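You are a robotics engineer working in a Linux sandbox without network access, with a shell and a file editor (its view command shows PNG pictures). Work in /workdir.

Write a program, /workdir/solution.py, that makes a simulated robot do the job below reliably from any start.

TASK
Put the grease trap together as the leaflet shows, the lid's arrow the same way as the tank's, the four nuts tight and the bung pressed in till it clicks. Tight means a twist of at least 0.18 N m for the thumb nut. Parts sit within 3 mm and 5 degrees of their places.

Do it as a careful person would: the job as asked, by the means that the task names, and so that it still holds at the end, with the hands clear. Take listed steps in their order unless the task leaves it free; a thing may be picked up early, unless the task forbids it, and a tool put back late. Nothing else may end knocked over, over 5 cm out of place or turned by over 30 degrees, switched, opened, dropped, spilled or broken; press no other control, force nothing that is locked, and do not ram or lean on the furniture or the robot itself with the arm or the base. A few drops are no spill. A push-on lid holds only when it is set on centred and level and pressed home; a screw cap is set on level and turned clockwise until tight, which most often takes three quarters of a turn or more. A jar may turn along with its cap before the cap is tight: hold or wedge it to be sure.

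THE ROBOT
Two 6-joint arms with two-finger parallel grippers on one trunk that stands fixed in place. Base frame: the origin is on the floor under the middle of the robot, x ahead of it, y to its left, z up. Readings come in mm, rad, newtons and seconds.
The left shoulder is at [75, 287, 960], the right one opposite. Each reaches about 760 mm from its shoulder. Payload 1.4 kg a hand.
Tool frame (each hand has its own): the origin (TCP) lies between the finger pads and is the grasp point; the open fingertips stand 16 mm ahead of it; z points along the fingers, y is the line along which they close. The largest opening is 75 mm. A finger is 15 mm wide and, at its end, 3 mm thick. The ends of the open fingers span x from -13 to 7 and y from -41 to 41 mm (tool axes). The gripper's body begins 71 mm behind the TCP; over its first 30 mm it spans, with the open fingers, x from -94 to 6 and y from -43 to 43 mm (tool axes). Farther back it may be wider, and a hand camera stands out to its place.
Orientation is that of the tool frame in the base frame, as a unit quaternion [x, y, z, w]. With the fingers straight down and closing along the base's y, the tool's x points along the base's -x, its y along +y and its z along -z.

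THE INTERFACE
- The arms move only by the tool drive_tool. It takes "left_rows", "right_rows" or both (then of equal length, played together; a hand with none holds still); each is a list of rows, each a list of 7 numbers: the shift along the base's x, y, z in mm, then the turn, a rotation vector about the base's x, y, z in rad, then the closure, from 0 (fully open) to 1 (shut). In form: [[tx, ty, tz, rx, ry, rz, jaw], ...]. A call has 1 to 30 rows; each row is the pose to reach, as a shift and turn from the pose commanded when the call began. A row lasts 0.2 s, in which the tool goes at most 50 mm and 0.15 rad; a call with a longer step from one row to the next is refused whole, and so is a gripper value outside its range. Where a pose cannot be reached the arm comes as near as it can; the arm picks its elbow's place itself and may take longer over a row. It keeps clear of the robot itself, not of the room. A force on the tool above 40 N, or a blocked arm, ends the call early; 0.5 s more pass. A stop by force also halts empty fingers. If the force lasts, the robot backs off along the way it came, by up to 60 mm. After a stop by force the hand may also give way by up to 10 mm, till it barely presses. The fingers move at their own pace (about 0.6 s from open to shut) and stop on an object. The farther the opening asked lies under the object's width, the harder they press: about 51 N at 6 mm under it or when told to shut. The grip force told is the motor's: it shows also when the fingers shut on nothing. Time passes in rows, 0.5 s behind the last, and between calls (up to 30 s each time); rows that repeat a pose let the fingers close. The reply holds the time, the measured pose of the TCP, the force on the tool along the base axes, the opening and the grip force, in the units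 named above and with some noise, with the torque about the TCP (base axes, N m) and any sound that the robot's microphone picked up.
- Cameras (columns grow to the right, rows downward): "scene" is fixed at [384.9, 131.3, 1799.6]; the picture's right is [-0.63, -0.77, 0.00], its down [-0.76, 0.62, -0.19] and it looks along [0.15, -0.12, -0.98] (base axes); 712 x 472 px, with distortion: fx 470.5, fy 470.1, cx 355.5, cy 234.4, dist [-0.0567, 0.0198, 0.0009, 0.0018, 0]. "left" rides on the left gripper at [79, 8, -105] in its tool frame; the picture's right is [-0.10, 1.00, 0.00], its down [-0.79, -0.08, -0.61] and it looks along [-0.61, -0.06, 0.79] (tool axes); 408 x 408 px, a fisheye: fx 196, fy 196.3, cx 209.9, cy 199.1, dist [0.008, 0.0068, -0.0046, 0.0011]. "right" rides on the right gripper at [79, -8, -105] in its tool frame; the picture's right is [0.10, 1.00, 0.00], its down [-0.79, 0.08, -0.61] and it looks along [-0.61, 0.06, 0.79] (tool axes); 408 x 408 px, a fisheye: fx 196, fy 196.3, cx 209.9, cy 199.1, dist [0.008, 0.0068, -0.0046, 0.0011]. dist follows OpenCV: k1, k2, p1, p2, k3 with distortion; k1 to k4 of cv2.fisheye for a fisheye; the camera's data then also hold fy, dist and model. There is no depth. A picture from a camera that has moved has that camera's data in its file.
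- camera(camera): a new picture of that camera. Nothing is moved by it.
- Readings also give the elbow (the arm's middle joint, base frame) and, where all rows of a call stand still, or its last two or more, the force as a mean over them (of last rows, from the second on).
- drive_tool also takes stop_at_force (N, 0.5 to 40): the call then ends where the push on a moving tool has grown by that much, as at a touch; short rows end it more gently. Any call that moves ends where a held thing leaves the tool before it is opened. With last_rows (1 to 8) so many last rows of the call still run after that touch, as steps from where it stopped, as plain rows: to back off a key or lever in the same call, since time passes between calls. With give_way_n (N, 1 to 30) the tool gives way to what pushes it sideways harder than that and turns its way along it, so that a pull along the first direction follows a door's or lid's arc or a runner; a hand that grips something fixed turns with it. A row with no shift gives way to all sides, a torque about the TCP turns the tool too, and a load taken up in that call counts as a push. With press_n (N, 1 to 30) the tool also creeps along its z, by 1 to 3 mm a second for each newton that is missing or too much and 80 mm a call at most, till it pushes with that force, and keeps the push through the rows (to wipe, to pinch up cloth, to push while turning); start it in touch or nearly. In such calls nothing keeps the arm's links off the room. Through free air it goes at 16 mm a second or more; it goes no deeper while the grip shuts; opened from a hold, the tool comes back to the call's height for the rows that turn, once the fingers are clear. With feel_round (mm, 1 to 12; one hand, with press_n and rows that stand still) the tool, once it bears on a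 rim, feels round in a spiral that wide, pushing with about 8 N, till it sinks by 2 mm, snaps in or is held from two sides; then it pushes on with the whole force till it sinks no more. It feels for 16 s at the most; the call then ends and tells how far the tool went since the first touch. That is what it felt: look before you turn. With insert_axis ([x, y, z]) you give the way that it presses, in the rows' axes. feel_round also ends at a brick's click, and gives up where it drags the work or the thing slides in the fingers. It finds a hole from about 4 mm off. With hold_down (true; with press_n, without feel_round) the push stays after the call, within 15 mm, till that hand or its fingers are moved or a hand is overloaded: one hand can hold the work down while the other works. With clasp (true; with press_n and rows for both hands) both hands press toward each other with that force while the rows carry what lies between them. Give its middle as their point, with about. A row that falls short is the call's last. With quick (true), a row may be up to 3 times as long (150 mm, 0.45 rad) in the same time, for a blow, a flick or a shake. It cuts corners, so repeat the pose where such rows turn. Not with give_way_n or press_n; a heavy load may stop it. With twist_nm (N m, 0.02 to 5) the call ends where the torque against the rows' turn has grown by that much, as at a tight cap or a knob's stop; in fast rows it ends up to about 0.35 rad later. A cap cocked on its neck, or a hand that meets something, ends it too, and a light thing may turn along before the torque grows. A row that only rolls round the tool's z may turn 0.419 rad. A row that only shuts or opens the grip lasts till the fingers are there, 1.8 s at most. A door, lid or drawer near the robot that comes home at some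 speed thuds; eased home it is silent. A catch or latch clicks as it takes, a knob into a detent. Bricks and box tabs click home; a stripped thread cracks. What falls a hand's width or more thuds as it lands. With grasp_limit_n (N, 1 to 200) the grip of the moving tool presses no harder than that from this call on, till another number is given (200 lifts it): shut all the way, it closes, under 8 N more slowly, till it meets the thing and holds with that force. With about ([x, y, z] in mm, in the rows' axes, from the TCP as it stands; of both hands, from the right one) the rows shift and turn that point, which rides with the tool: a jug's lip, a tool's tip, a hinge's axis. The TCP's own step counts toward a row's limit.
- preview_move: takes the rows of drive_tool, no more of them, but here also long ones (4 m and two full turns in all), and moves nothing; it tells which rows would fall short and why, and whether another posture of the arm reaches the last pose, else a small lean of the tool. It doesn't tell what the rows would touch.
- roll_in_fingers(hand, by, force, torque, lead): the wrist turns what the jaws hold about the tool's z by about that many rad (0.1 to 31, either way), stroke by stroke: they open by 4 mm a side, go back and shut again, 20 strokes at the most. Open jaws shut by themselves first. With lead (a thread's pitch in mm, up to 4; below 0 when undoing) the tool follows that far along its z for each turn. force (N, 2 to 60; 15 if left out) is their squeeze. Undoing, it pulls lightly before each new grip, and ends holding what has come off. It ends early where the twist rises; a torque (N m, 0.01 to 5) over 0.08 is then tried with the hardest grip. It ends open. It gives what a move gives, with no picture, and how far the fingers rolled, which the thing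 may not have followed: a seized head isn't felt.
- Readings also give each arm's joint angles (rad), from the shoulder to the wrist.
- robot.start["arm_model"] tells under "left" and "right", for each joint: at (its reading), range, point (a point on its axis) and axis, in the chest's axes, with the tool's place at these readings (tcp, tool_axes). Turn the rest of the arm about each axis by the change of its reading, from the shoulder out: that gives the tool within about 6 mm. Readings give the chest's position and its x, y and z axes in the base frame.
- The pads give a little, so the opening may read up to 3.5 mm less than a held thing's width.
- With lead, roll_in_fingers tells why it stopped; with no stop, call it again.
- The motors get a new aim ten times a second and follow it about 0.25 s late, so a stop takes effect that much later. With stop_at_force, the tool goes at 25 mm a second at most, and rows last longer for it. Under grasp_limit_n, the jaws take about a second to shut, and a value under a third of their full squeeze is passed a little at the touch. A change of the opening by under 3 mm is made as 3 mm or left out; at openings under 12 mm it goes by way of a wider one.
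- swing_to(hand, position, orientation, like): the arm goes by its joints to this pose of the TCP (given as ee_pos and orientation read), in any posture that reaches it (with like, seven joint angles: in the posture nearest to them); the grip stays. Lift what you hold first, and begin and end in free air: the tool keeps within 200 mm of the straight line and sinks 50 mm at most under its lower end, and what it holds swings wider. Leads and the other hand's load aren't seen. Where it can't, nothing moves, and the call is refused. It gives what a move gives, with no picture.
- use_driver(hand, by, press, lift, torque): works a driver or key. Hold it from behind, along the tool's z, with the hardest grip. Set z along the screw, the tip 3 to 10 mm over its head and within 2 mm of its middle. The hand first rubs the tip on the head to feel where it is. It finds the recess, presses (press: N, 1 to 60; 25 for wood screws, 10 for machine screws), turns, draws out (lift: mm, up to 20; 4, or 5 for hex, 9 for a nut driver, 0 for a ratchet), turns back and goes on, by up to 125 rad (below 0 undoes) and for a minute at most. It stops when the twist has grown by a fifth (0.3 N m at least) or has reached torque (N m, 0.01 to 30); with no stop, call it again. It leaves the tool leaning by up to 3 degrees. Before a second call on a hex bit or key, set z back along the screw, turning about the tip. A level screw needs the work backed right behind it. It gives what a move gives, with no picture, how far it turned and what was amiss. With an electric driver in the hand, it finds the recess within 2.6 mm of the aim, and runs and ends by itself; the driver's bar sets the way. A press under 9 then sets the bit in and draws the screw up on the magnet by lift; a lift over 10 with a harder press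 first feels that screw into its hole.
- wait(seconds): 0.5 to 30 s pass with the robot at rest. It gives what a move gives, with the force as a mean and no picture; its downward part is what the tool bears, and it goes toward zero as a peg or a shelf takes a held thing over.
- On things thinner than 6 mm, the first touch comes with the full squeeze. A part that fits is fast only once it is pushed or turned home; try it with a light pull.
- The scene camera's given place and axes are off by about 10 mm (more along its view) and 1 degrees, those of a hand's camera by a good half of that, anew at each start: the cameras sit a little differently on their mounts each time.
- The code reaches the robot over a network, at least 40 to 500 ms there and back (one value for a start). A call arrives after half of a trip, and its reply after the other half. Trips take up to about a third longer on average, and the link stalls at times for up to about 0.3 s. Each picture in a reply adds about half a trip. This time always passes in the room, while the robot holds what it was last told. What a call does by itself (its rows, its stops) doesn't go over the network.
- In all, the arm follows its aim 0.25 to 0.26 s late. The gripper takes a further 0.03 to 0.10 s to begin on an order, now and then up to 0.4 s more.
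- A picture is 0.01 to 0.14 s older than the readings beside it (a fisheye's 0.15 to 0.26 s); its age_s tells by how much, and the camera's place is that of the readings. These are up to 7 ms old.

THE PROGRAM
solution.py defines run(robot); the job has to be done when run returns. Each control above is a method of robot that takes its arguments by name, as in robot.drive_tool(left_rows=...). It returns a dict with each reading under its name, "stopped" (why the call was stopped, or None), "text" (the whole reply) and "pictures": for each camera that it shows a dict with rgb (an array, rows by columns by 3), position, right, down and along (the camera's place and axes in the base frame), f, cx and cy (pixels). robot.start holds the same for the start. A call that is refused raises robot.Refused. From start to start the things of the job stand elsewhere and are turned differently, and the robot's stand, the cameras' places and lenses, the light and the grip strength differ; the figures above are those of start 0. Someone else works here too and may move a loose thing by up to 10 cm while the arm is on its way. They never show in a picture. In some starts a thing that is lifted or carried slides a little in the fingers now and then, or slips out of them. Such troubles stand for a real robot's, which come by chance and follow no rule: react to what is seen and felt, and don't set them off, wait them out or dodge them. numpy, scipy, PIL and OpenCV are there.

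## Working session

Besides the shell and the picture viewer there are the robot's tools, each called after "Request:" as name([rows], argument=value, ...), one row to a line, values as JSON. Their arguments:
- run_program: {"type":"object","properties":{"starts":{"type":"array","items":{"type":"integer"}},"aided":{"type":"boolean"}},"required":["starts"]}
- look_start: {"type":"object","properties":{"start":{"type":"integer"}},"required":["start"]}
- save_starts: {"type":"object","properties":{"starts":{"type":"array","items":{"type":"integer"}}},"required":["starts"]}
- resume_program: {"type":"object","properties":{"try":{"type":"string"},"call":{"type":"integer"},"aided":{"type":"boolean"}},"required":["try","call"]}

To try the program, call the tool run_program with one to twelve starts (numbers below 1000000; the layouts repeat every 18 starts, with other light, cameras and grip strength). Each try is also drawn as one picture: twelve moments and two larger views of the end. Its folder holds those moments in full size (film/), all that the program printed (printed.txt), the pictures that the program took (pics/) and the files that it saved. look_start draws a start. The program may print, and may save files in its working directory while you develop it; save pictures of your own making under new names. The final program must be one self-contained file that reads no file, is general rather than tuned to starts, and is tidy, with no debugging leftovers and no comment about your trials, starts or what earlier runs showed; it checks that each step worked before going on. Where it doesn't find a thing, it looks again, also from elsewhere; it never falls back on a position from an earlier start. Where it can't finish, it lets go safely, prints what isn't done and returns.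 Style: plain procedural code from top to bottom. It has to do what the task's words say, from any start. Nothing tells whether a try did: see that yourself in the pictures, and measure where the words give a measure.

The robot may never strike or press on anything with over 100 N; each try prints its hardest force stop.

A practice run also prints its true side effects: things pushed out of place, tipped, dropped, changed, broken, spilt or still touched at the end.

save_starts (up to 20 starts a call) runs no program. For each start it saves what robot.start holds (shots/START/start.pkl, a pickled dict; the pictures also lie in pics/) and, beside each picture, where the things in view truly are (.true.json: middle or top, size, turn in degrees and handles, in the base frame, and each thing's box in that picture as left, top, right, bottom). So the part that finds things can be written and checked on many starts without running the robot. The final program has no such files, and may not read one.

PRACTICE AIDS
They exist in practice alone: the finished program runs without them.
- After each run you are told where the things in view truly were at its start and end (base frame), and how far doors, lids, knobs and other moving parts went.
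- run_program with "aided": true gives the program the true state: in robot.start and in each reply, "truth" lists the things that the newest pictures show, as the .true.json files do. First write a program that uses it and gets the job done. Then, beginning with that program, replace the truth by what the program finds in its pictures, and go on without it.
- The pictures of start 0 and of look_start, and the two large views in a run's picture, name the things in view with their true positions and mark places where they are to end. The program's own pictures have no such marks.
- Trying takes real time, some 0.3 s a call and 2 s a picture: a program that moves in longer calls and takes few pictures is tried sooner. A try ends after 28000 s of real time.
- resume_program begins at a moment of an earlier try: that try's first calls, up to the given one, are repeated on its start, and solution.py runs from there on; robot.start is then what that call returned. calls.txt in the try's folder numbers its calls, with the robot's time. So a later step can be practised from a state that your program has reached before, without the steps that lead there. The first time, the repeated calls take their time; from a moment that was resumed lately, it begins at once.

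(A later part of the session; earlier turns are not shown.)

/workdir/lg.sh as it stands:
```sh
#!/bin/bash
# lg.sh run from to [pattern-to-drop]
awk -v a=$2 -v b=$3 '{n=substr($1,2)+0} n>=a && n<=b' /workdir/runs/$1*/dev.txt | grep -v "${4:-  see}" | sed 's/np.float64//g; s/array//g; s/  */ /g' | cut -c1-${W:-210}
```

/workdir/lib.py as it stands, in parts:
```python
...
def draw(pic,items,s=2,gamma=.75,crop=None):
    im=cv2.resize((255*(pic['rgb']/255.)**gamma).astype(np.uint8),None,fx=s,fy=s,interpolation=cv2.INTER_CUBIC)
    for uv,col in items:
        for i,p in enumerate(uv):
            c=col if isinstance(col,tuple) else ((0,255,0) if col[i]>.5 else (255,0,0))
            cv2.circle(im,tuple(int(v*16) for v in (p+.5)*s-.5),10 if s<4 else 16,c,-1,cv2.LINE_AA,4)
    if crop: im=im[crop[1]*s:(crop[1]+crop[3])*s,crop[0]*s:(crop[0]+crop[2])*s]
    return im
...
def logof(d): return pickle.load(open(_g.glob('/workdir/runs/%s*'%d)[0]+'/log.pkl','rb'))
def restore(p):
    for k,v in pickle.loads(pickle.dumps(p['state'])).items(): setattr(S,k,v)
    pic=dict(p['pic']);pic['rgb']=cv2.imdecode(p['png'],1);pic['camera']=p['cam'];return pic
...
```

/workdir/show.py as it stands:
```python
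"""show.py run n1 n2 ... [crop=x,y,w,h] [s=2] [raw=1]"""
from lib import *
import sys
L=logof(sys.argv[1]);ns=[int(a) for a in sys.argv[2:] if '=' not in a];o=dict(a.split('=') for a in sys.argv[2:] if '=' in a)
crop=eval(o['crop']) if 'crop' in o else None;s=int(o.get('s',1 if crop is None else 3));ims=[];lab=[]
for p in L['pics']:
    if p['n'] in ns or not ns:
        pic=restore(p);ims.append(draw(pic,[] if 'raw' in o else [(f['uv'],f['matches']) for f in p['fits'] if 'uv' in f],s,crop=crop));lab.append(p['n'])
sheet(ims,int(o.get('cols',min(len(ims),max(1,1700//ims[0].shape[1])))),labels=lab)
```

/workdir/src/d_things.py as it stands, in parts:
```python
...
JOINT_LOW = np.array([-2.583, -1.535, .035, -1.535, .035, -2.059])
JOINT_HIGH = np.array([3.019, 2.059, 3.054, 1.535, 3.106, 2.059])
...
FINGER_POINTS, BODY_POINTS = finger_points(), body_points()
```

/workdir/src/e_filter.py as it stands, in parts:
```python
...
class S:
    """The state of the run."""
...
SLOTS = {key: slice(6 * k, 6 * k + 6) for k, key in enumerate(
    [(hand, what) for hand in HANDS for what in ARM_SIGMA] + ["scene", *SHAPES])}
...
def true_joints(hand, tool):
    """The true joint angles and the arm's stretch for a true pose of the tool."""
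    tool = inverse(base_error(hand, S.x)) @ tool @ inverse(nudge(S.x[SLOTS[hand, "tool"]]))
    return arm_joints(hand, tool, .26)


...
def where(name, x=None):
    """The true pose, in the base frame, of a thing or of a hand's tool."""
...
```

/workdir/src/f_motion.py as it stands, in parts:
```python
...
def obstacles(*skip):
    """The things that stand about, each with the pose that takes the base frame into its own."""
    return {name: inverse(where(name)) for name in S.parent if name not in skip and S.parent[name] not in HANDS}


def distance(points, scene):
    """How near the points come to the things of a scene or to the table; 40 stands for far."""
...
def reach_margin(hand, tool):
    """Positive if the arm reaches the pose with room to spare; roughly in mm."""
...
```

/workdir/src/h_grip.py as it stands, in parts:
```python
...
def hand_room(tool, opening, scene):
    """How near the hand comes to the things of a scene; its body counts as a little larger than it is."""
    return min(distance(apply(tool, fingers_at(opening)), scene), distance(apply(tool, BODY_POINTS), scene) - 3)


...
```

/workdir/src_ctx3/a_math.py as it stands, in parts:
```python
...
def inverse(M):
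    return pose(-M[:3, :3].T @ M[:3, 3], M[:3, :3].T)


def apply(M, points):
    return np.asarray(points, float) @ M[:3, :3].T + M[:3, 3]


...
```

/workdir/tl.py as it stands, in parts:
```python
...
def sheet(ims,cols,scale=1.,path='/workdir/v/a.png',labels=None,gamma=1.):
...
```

```bash
cd /workdir && ./lg.sh 029_start6 48 400 | head -150
```

```text
[48] drag 12.50 [-7.1 -0.3 0. ] 5.78 [-7.1 2.7 0. ] [-10.3 7.2 0.7] tilt [0.1 0.3] [[547.0, -54.0, 818.0], -74.0, 0] F [12. -6. 0.5] T [-11. -24. -6.] open 5.20 grip 49.70 lag [ 16.2 0.6 55.6 317.9 -44.2 0.2]
[51] far 0 579.58
[51] == done bringing the tank within reach t=66 real=61
[51] plan screen 29.23 right 0.00 [ 0. 0. 69.] 35.00 leave reach/room [64, 27] 18.10
[61] truth screen [302.1 -49.2 0. ] yaw -21.00 tilt 0 | belief [302.8 -48.1 0.3] yaw -20.6 tilt 0.5
[67] closed in [-0.5 -0.5 -1.4 0.1 -0.2 -0.2]
[68] shut F [-1.4 0.7 0.7] T [-3. -7. -1.] open 2.40 grip 49.90 lag [ 2.8 -16.3 -5.6 -1.1 -4. -4. ]
[69] lifted F [ 5.2 -0.1 -1.5] T [ 0. -7. 0.] open 2.40 grip 50.20 lag [ 0.6 -17.3 4.1 4.8 1.5 -0.4]
[70] load screen (136, (0.84), (39.4), ([-0. , 0.1, -0. , -0. , -0. , 0. ])) (135, (0.84), (38.9), ([-0. , 0.1, -0.1, -0. , -0. , 0. ]))
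[70] truth screen [297.9 -60.4 29. ] yaw -20.00 tilt 1 | belief [300.1 -58.2 30.4] yaw -20.6 tilt 0.4
[70] == took screen t=103 real=85
[73] load screen (136, (0.85), (37.4), ([-0.2, 0.2, 0.1, -0. , 0.2, -0.1])) (136, (0.85), (37.4), ([-0.2, 0.1, 0.2, 0. , 0.2, -0.1]))
[73] truth screen [-35.3 -10.7 136. ] yaw 0.00 tilt 4 | belief [-35.9 -8.4 137.7] yaw 0.1 tilt 4.6
[75] load screen (137, (0.84), (27.5), ([-0.2, -1.7, -0.2, -0.5, 0.3, -0.1])) (136, (0.8), (30.4), ([-0.2, -0.1, -3.2, 0.1, 0.2, -0.2]))
[75] SLID
[75] truth screen [-35.4 -7.5 122. ] yaw 0.00 tilt 5 | belief [-36.1 -6. 120.1] yaw -0.0 tilt 5.3
[80] load screen (135, (0.8), (21.9), ([-0.2, 0.9, 1.7, 0.1, 0.2, -0.1])) (137, (0.83), (34.6), ([-0.1, 0.1, 3.6, -0. , 0.2, -0.1]))
[80] SLID
[80] truth screen [-35.6 -4.4 129. ] yaw 0.00 tilt 6 | belief [-36.2 -2.7 129.9] yaw 0.4 tilt 6.5
[85] load screen (137, (0.83), (34.9), ([-0. , 0. , -0. , -0. , 0.1, -0.1])) (137, (0.83), (34.4), ([-0.1, 0. , -0. , -0. , 0.1, -0.1]))
[85] truth screen [-35. -2.4 124. ] yaw 0.00 tilt 5 | belief [-36.3 -1.3 125.8] yaw 0.3 tilt 6.3
[90] load screen (137, (0.83), (34.9), ([-0.1, 0.1, 0. , 0. , 0.1, -0.1])) (137, (0.83), (34.8), ([-0.1, 0.1, -0. , 0. , 0.1, -0.1]))
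[90] truth screen [-36.3 -3.1 124. ] yaw 0.00 tilt 5 | belief [-36.3 -1.8 125.4] yaw -0.1 tilt 6.1
[96] load screen (92, (0.85), (24.9), ([-0. , 0. , -0.1, -0. , -0. , -0.1])) (93, (0.84), (24.9), ([-0. , 0. , -0.2, -0. , -0. , -0.1]))
[96] truth screen [-34.5 -0.5 81. ] yaw 0.00 tilt 1 | belief [-34.6 1.3 82.4] yaw -0.4 tilt 0.3
[96] in slot [ -0.1 -58.5 64.2 0.8 61.5 64.7] F [-0.9 -0.4 -0.1] T [-6. -1. 2.] open 2.40 grip 50.20 lag [-4.8 10.9 4.2 2.3 -8.6 -2.1]
[98] load screen
[98] truth screen [-35.2 0.7 18. ] yaw 0.00 tilt 0 | belief [-35. 2.3 19.4] yaw -0.5 tilt 0.7
[98] down 0 0 [2.8 1.4 0. ] F [-3.5 -2.1 2.7] T [-2. 3. 1.] open 2.40 grip 49.70 lag [ 0.5 19.1 4.5 1.7 -3.6 -0.7]
[102] truth screen [-35.2 0.7 18. ] yaw 0.00 tilt 0 | belief [-35.3 0. 18.1] yaw -0.0 tilt 0.2
[102] left True [0.1 0.1 0.2]
[102] == done screen t=149 real=117
[102] plan baffle 29.26 right 0.00 [ 0. 0. 71.] 30.00 leave reach/room [57, 18] 19.50
[107] truth baffle [208.5 -13. 0. ] yaw -21.00 tilt 0 | belief [208.4 -11.3 -0.4] yaw -20.4 tilt 0.5
[113] closed in [-0.6 0.2 0.5 -0.1 0.1 0.1]
[114] shut F [2.8 0.5 0.1] T [1. 0. 4.] open 2.10 grip 50.40 lag [ 7.6 -13.4 1.4 -4.1 5.9 2.7]
[115] lifted F [ 3.2 -0.4 0. ] T [ 1. -7. 2.] open 2.10 grip 49.90 lag [ 6. -19.4 18.4 3.9 4.8 2. ]
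[116] load baffle (135, (0.82), (38.4), ([-0.1, 0.1, 0. , 0. , -0. , 0. ])) (135, (0.82), (38.2), ([-0.1, 0.1, 0. , 0. , -0. , 0. ]))
[116] truth baffle [206.3 -20.7 33. ] yaw -21.00 tilt 0 | belief [206.4 -17.7 33.8] yaw -20.8 tilt 0.5
[116] == took baffle t=171 real=131
[119] load baffle (135, (0.85), (39.9), ([-0.3, 0.2, 0.2, 0.1, 0.1, 0.1])) (135, (0.85), (39.7), ([-0.3, 0.2, 0.2, 0.1, 0.1, 0.1]))
[119] truth baffle [ 10.3 -4. 144. ] yaw -1.00 tilt 5 | belief [ 9.8 -2.1 145.3] yaw -0.3 tilt 5.8
[121] load baffle (135, (0.85), (39.1), ([-0.2, 0.5, 0.2, 0.2, 0.1, 0. ])) (134, (0.85), (38.8), ([-0.2, 0.4, 0.3, 0.2, 0.1, 0. ]))
[121] truth baffle [ 9.9 -1.8 122. ] yaw 0.00 tilt 6 | belief [ 10. 0.1 123.1] yaw 0.2 tilt 6.1
[124] load baffle (135, (0.86), (39.2), ([-0.3, 0.5, 0.2, 0.2, 0.1, 0. ])) (135, (0.86), (39.5), ([-0.3, 0.4, 0.3, 0.2, 0.1, 0. ]))
[124] truth baffle [ 9.6 -2.8 127. ] yaw 0.00 tilt 6 | belief [ 9.3 -1.3 127.7] yaw 0.3 tilt 6.1
[126] load baffle (103, (0.86), (28.8), ([-0.3, 0. , 0. , 0. , 0.1, 0.1])) (103, (0.86), (28.5), ([-0.3, 0. , 0. , 0. , 0.1, 0.1]))
[126] truth baffle [10.2 -0.8 85. ] yaw -1.00 tilt 1 | belief [10.1 0.9 86.1] yaw -0.3 tilt 0.8
[126] in slot [ -0.7 -58.6 67.5 0. 61.4 68.8] F [0.1 0.3 1. ] T [1. 6. 1.] open 2.10 grip 49.90 lag [-3.8 24.1 -2.5 6.2 -0.3 -2.1]
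[128] load baffle (15, (0.88), (5.0), ([ 0. , 0. , -0.1, -0. , 0. , -0. ])) (14, (0.89), (5.0), ([-0.1, -0. , -1.3, -0. , -0. , -0. ]))
[128] truth baffle [10.7 1.1 19. ] yaw 0.00 tilt 1 | belief [ 9.9 2.5 20.2] yaw -0.3 tilt 1.2
[128] down 0 0 [3.4 2.2 0. ] F [1.3 1.5 1.5] T [-2. 3. 6.] open 2.10 grip 50.00 lag [ 0.3 18.9 8.5 -1.7 -0.8 0.1]
[132] truth baffle [ 9.8 1.4 18. ] yaw 0.00 tilt 0 | belief [10.4 -0. 18.5] yaw -0.6 tilt 0.3
[132] left True [0.7 0.5 0.3]
[132] == done baffle t=199 real=156
[132] plan weir 27.14 right 0.00 [ 0. -15. 51.] 25.00 leave reach/room [62, 25] 9.30
[140] truth weir [255.2 -31.6 0. ] yaw -21.00 tilt 0 | belief [255.4 -28.6 -0.1] yaw -20.6 tilt 0.4
[145] closed in [ 0.9 -0.5 0.4 0.3 0.2 -0. ]
[146] shut F [1.9 0.1 0.1] T [0. 2. 0.] open 2.10 grip 50.00 lag [ -4.6 -12. -8.9 -4.3 2.1 -4.6]
[147] lifted F [ 3. 0.2 -0.5] T [ 0. -3. 2.] open 2.10 grip 50.60 lag [ 3. -17.2 9.9 9.8 2.1 4.4]
[148] load weir (108, (0.87), (35.4), ([-0.1, -0.1, 0. , 0. , -0. , 0.1])) (108, (0.87), (35.6), ([-0.1, -0.1, -0. , 0. , -0. , 0. ]))
[148] truth weir [253.5 -37.3 33. ] yaw -21.00 tilt 0 | belief [254.7 -33.9 33.5] yaw -20.3 tilt 0.6
[148] == took weir t=223 real=173
[151] load weir (107, (0.82), (30.4), ([ 0. , 0.3, 0.1, 0.4, -0.1, -0.1])) (106, (0.83), (30.5), ([ 0. , 0.4, -0.2, 0.3, -0.1, -0.1]))
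[151] truth weir [ 54.3 -3.1 147. ] yaw -1.00 tilt 5 | belief [ 54.4 -0.7 147.4] yaw -0.3 tilt 5.8
[153] load weir (108, (0.86), (32.5), ([ 0.1, 0.3, 0.2, 0.3, -0.1, -0.2])) (108, (0.86), (32.6), ([ 0.1, 0.3, 0.1, 0.3, -0.1, -0.2]))
[153] truth weir [ 54.3 -3.1 128. ] yaw 0.00 tilt 5 | belief [ 54.7 -0.1 128.4] yaw 0.1 tilt 6.0
[155] load weir (96, (0.84), (26.4), ([ 0.1, 0. , 0.5, -0.2, -0.1, -0.2])) (97, (0.84), (27.4), ([ 0.1, -0.1, 1.1, 0. , -0.1, -0.2]))
[155] truth weir [ 53.6 -1.8 108. ] yaw -1.00 tilt 1 | belief [ 53.7 1.5 108. ] yaw -0.3 tilt 2.2
[155] in slot [ -2.4 -57.3 88. -1.7 62.6 92. ] F [-4.3 -1.3 6.7] T [-12. 42. -3.] open 2.10 grip 49.80 lag [ -2.5 50.7 29.7 -30.8 3.3 -2.4]
[155] TROUBLE weir the weir does not enter its slot
[155] == trouble weir t=238 real=186
[159] load weir (107, (0.84), (31.1), ([ 0.1, 0.3, 0.1, 0.4, -0.1, -0.2])) (107, (0.85), (31.9), ([ 0.1, 0.4, -0.1, 0.3, -0.1, -0.2]))
[159] truth weir [ 58.5 -6.4 140. ] yaw -1.00 tilt 4 | belief [ 58.6 -3.4 141. ] yaw -0.1 tilt 5.0
[161] load weir (108, (0.85), (32.2), ([ 0.2, 0.2, 0.1, 0.3, -0.1, -0.2])) (107, (0.86), (32.5), ([ 0.2, 0.2, 0.1, 0.3, -0.1, -0.2]))
[161] truth weir [ 57.1 -3.9 122. ] yaw -1.00 tilt 5 | belief [ 57.5 -0.7 123.1] yaw -0.3 tilt 5.7
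[166] load weir (108, (0.86), (32.2), ([ 0.1, 0.1, 0.4, -0. , -0.1, -0.2])) (108, (0.85), (32.3), ([ 0.1, -0.1, 0.8, 0.1, -0.1, -0.2]))
[166] truth weir [ 55.2 -3.3 128. ] yaw 0.00 tilt 5 | belief [ 55.4 -0.8 128.4] yaw -0.0 tilt 6.0
[168] load weir (79, (0.83), (20.8), ([ 0.1, -0. , 0.4, -0.1, -0.1, -0.3])) (80, (0.84), (22.4), ([ 0.2, -0.1, 0.8, 0. , -0.1, -0.3]))
[168] truth weir [54.8 -1.2 85. ] yaw 0.00 tilt 0 | belief [54.9 1.8 85.9] yaw -0.0 tilt 0.6
[168] in slot [ -0.1 -57.8 67.3 -0.1 62.1 68.6] F [-0.5 -0.2 0.8] T [-5. 0. -3.] open 2.10 grip 49.80 lag [-4.8 19.1 8. 1.1 -8.2 -1.7]
[170] load weir
[170] truth weir [55.1 -0.2 18. ] yaw 0.00 tilt 0 | belief [54.5 2.5 18.5] yaw 0.0 tilt 0.5
[170] down 0 0 [2.9 0.5 0. ] F [ 0.7 -0.7 1.8] T [1. 7. 1.] open 2.10 grip 49.90 lag [ -1.9 10.7 19.8 -15.5 -2.2 0.3]
[174] truth weir [55.4 0.8 18. ] yaw 0.00 tilt 0 | belief [55.6 -0. 19.4] yaw -0.3 tilt 0.4
[174] left True [0.4 1.4 0.4]
[174] == done weir t=266 real=211
[174] plan strainer -6.43 right 0.00 [ 0. -0. 86.5] 40.00 leave reach/room [68, 28] -0.70
[178] truth strainer [ 181.6 -154. 0. ] yaw 69.00 tilt 0 | belief [ 182.2 -152.8 -0.7] yaw -20.5 tilt 0.5
[188] closed in [-0. 0.3 0.5 -0.3 0. 0.4]
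[189] shut F [ 2. -0.1 -0.6] T [5. 1. 1.] open 57.00 grip 49.60 lag [ 3. -15.5 -0.3 4.8 -7.9 -7.1]
[190] lifted F [ 0.2 1.3 -2.6] T [ 3. -3. 0.] open 57.00 grip 50.20 lag [ -1.7 -30.2 1.8 1.5 5.4 -3.4]
[190] TROUBLE strainer the strainer is not in the fingers
[190] == trouble strainer t=289 real=223
[194] crept 1.68
[196] plan strainer -6.43 right 0.00 [ 0. 0. 86.5] 40.00 leave reach/room [70, 30] -0.70
[203] truth strainer [ 191.2 -156.8 0. ] yaw 69.00 tilt 0 | belief [ 191.7 -155. -0.2] yaw 159.5 tilt 0.5
[207] closed in [ 0.3 0.1 0.7 -0.3 0. 0.1]
[208] shut F [ 1.5 -0.8 -0.5] T [ 3. 3. -2.] open 57.00 grip 49.60 lag [ 3.3 -10.1 8. -10. -7. -3.1]
[209] lifted F [ 0. 0.6 -2.8] T [ 1. -3. -1.] open 57.00 grip 50.20 lag [ -6. -22.7 -2.8 2. 3.3 -4.3]
[209] TROUBLE strainer the strainer is not in the fingers
[209] == trouble strainer t=321 real=238
[209] EXC Traceback (most recent call last):
[209] end real=238
```

```bash
cd /workdir && python3 show.py 029_start14 10 14 20 25 37 41 44 47 cols=4 && python3 - <<'EOF'
exec(open('lib.py').read())
np.set_printoptions(precision=1,suppress=True,linewidth=200)
L=logof('029_start14')
for c in L['calls']:
    if 7<=c['n']<=48:
        o=c['out'];print(c['n'],c['name'],len(c['k'].get('left_rows',[])),np.array(o['left_ee_pos']),np.array(o['left_joint angles'])[[0,1,3,4,5,6]].round(2).tolist(),np.array(o['left_contact_force']),np.array(o['left_wrist_torque'])*100)
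p=[p for p in L['pics'] if p['n']==25][0];restore(p);print(S.x[SLOTS['left','offset']]*1000,S.x[SLOTS['left','base']],JOINT_LOW,JOINT_HIGH)
T=where('left');print(reach_margin('left',T),true_joints('left',T)[1],hand_room(T,22,obstacles('screen')))
for nm in obstacles('screen'): print(nm,distance(apply(T,BODY_POINTS),{nm:inverse(where(nm))}))
EOF
```

```text
7 drive_tool 18 [672.9 181.9 884.7] [0.39, 1.18, 0.65, 0.65, 2.58, 0.9] [-6.8  4.2 -0.4] [ 1.  8. -5.]
9 wait 0 [673.  181.8 884.9] [0.39, 1.18, 0.65, 0.65, 2.58, 0.9] [-4.9  2.6 -0.4] [ 1.  9. -1.]
11 drive_tool 4 [671.6 180.4 860.2] [0.39, 1.29, 0.52, 0.74, 2.58, 0.92] [ 4.6 -3.   0. ] [10. -1.  5.]
13 wait 0 [671.4 180.4 859.5] [0.39, 1.29, 0.52, 0.74, 2.58, 0.92] [ 0.6 -0.6  1.3] [6. 0. 1.]
15 drive_tool 1 [677.6 176.8 861.3] [0.39, 1.31, 0.49, 0.72, 2.58, 0.92] [-0.4  0.5  0.6] [4. 2. 2.]
16 drive_tool 1 [668.4 180.6 841.3] [0.39, 1.32, 0.51, 0.75, 2.57, 0.91] [-1.4  1.9 -1.6] [-1.  2. -2.]
17 drive_tool 1 [674.8 178.7 851.1] [0.39, 1.32, 0.49, 0.73, 2.58, 0.92] [-2.3  1.4 -1.2] [-2. -4. -2.]
18 drive_tool 1 [676.1 178.4 869.7] [0.39, 1.28, 0.51, 0.72, 2.58, 0.9] [ 2.3 -1.1 -1.2] [-6.  4. -1.]
19 drive_tool 8 [684.1 195.  822.5] [0.36, 1.37, 0.5, 0.64, 2.56, 0.88] [-2.4  0.4  1.1] [ 2. -7.  2.]
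21 drive_tool 1 [688.4 192.9 822.3] [0.36, 1.39, 0.47, 0.64, 2.56, 0.88] [-2.1  1.1  0.2] [ 0. -2.  2.]
22 drive_tool 1 [686.  194.9 822.1] [0.36, 1.39, 0.48, 0.64, 2.57, 0.88] [ 4.  -2.  -0.4] [-4.  4. -4.]
23 drive_tool 1 [686.4 194.6 815.1] [0.36, 1.43, 0.42, 0.67, 2.56, 0.87] [ 5.1 -2.  -1.2] [8. 6. 5.]
24 drive_tool 1 [687.3 191.4 825.2] [0.36, 1.41, 0.41, 0.68, 2.57, 0.88] [-1.8  1.6  0.1] [-6.  3. -3.]
26 drive_tool 1 [688.8 189.9 815.9] [0.36, 1.47, 0.34, 0.7, 2.56, 0.87] [ 3.8 -1.1 -1.9] [-7.  4.  3.]
27 drive_tool 1 [688.9 190.6 831.6] [0.36, 1.44, 0.34, 0.72, 2.56, 0.87] [-1.6  0.8  1.2] [-4. -5. -2.]
28 drive_tool 1 [689.1 188.9 826.8] [0.36, 1.44, 0.36, 0.7, 2.56, 0.88] [ 2.  -0.9  0.6] [ 6. 10. -2.]
29 drive_tool 1 [686.7 194.5 812.8] [0.36, 1.46, 0.37, 0.69, 2.56, 0.88] [ 5.  -2.2  2. ] [-11.  25.  -2.]
30 drive_tool 3 [687.5 192.4 820.5] [0.36, 1.36, 0.55, 0.57, 2.57, 0.88] [-5.8  2.5  0.9] [-8.  0.  1.]
31 drive_tool 7 [683.9 192.2 849.4] [0.36, 1.25, 0.66, 0.55, 2.57, 0.87] [ 5.9 -2.6 -1.1] [-7. -3. -6.]
32 drive_tool 3 [673.  180.2 881.5] [0.38, 1.18, 0.66, 0.64, 2.54, 0.82] [-5.7  2.8 -1.8] [-1. -6. -3.]
34 wait 0 [674.  179.8 883.9] [0.38, 1.18, 0.65, 0.64, 2.54, 0.82] [ 0.3  0.6 -2.2] [-1. -2.  5.]
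36 drive_tool 4 [673.5 182.6 863.4] [0.38, 1.16, 0.79, 0.5, 2.53, 0.81] [-7.9  3.9  0.6] [ 0. -3.  3.]
38 drive_tool 1 [672.5 184.6 856.7] [0.38, 1.16, 0.81, 0.49, 2.52, 0.81] [-0.1 -0.4  1.2] [-3. -1.  1.]
39 drive_tool 1 [674.7 184.  857. ] [0.38, 1.16, 0.8, 0.48, 2.52, 0.81] [-1.7  0.   0.9] [-1.  1.  2.]
40 drive_tool 7 [687.6 195.4 823. ] [0.35, 1.27, 0.73, 0.43, 2.51, 0.78] [-5.7  1.9  1.7] [2. 2. 2.]
42 drive_tool 1 [684.3 196.4 818.1] [0.35, 1.27, 0.73, 0.44, 2.51, 0.78] [ 3.  -0.9  0.9] [2. 1. 1.]
43 drive_tool 1 [687.  195.5 819.7] [0.35, 1.27, 0.73, 0.43, 2.51, 0.78] [-4.4  2.   0.1] [-5. -1.  2.]
45 drive_tool 2 [685.2 197.7 820.3] [0.35, 1.27, 0.73, 0.44, 2.52, 0.79] [ 1.1 -2.2 -0.8] [-14.  30.  89.]
46 drive_tool 7 [682.1 196.1 822.6] [0.35, 1.26, 0.75, 0.46, 2.53, 0.85] [11.3 -2.4 -8.8] [ 9. 12. 93.]
48 drive_tool 24 [404.4 366.8 951.6] [0.18, -0.09, 2.4, 0.02, 2.58, 0.59] [ 0.8 -0.4  0.2] [-2.  9. -1.]
[ -5.6   7.  -13.6 -30.1  -9.7   9.2] [-20.5 -12.1  -1.    0.   -0.    0. ] [-2.6 -1.5  0.  -1.5  0.  -2.1] [3.  2.1 3.1 1.5 3.1 2.1]
-9.58672327079205 514.586723270792 5.825536004913339
board 26.35864237684234
tank 38.916722494336454
strainer 8.825536004913339
pipe 22.00673853833746
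lid 38.916722494336454
bung 38.916722494336454
baffle 38.916722494336454
weir 38.916722494336454
nut 1 38.916722494336454
nut 2 38.916722494336454
nut 3 38.916722494336454
nut 4 38.916722494336454
```

View /workdir/v/a.png

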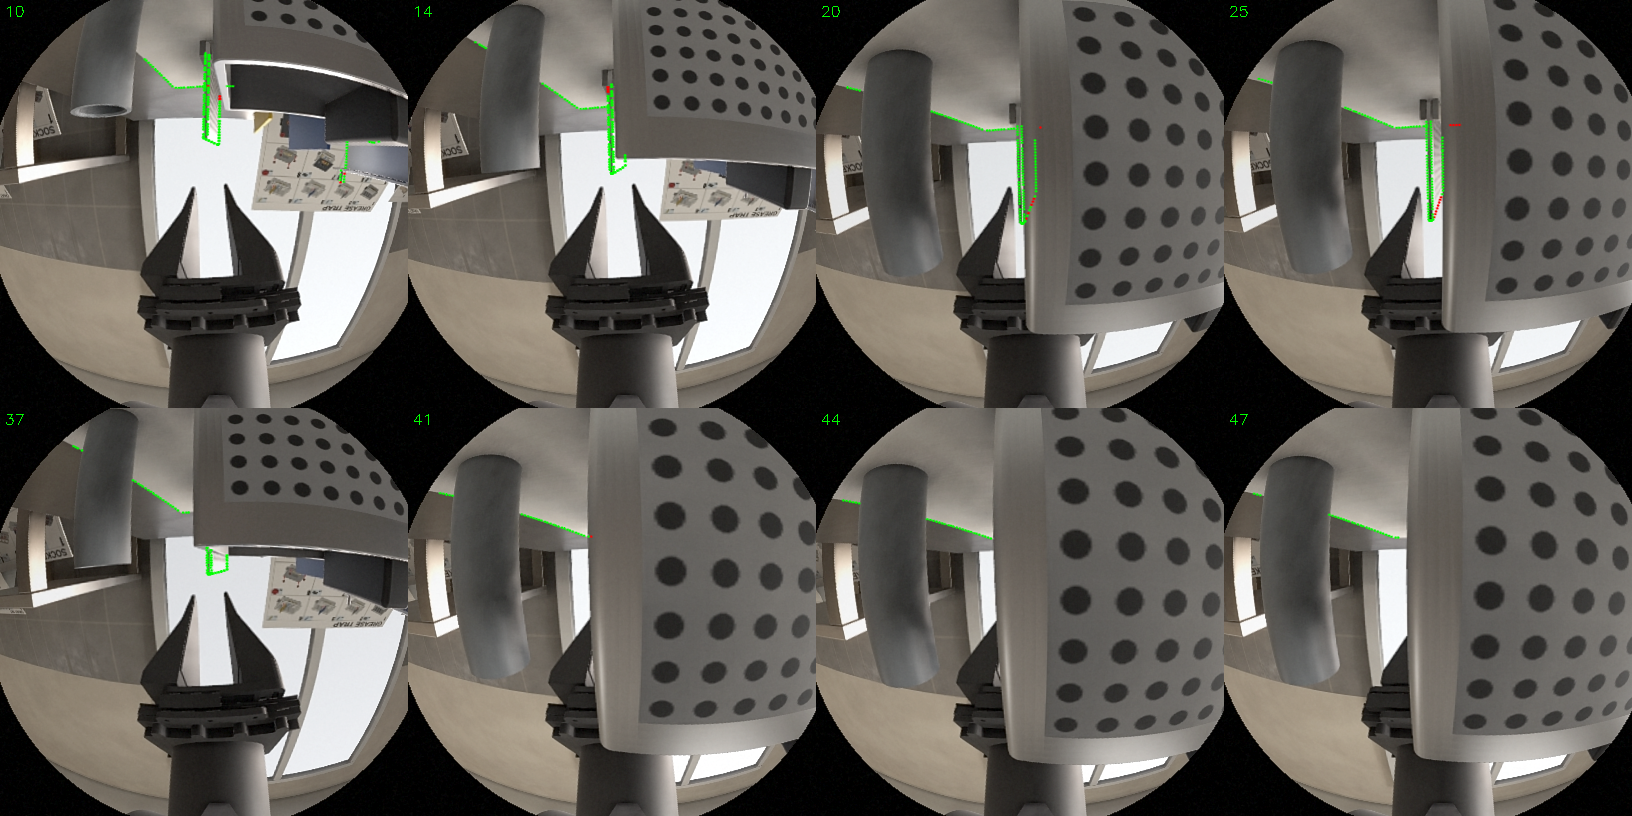

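```bash
cd /workdir && python3 - <<'EOF'
exec(open('lib.py').read())
L=logof('029_start6');ims=[]
for n in (70,75,80):
    p=[p for p in L['pics'] if p['n']==n][0];pic=restore(p)
    fs=[f for f in p['fits'] if f['name']=='screen']
    ims.append(draw(pic,[],3,crop=(150,0,100,300)))
    ims.append(draw(pic,[(fs[-1]['uv'],fs[-1]['matches'])],3,crop=(150,0,100,300)))
sheet(ims,6)
EOF
```

```text
(no output)
```

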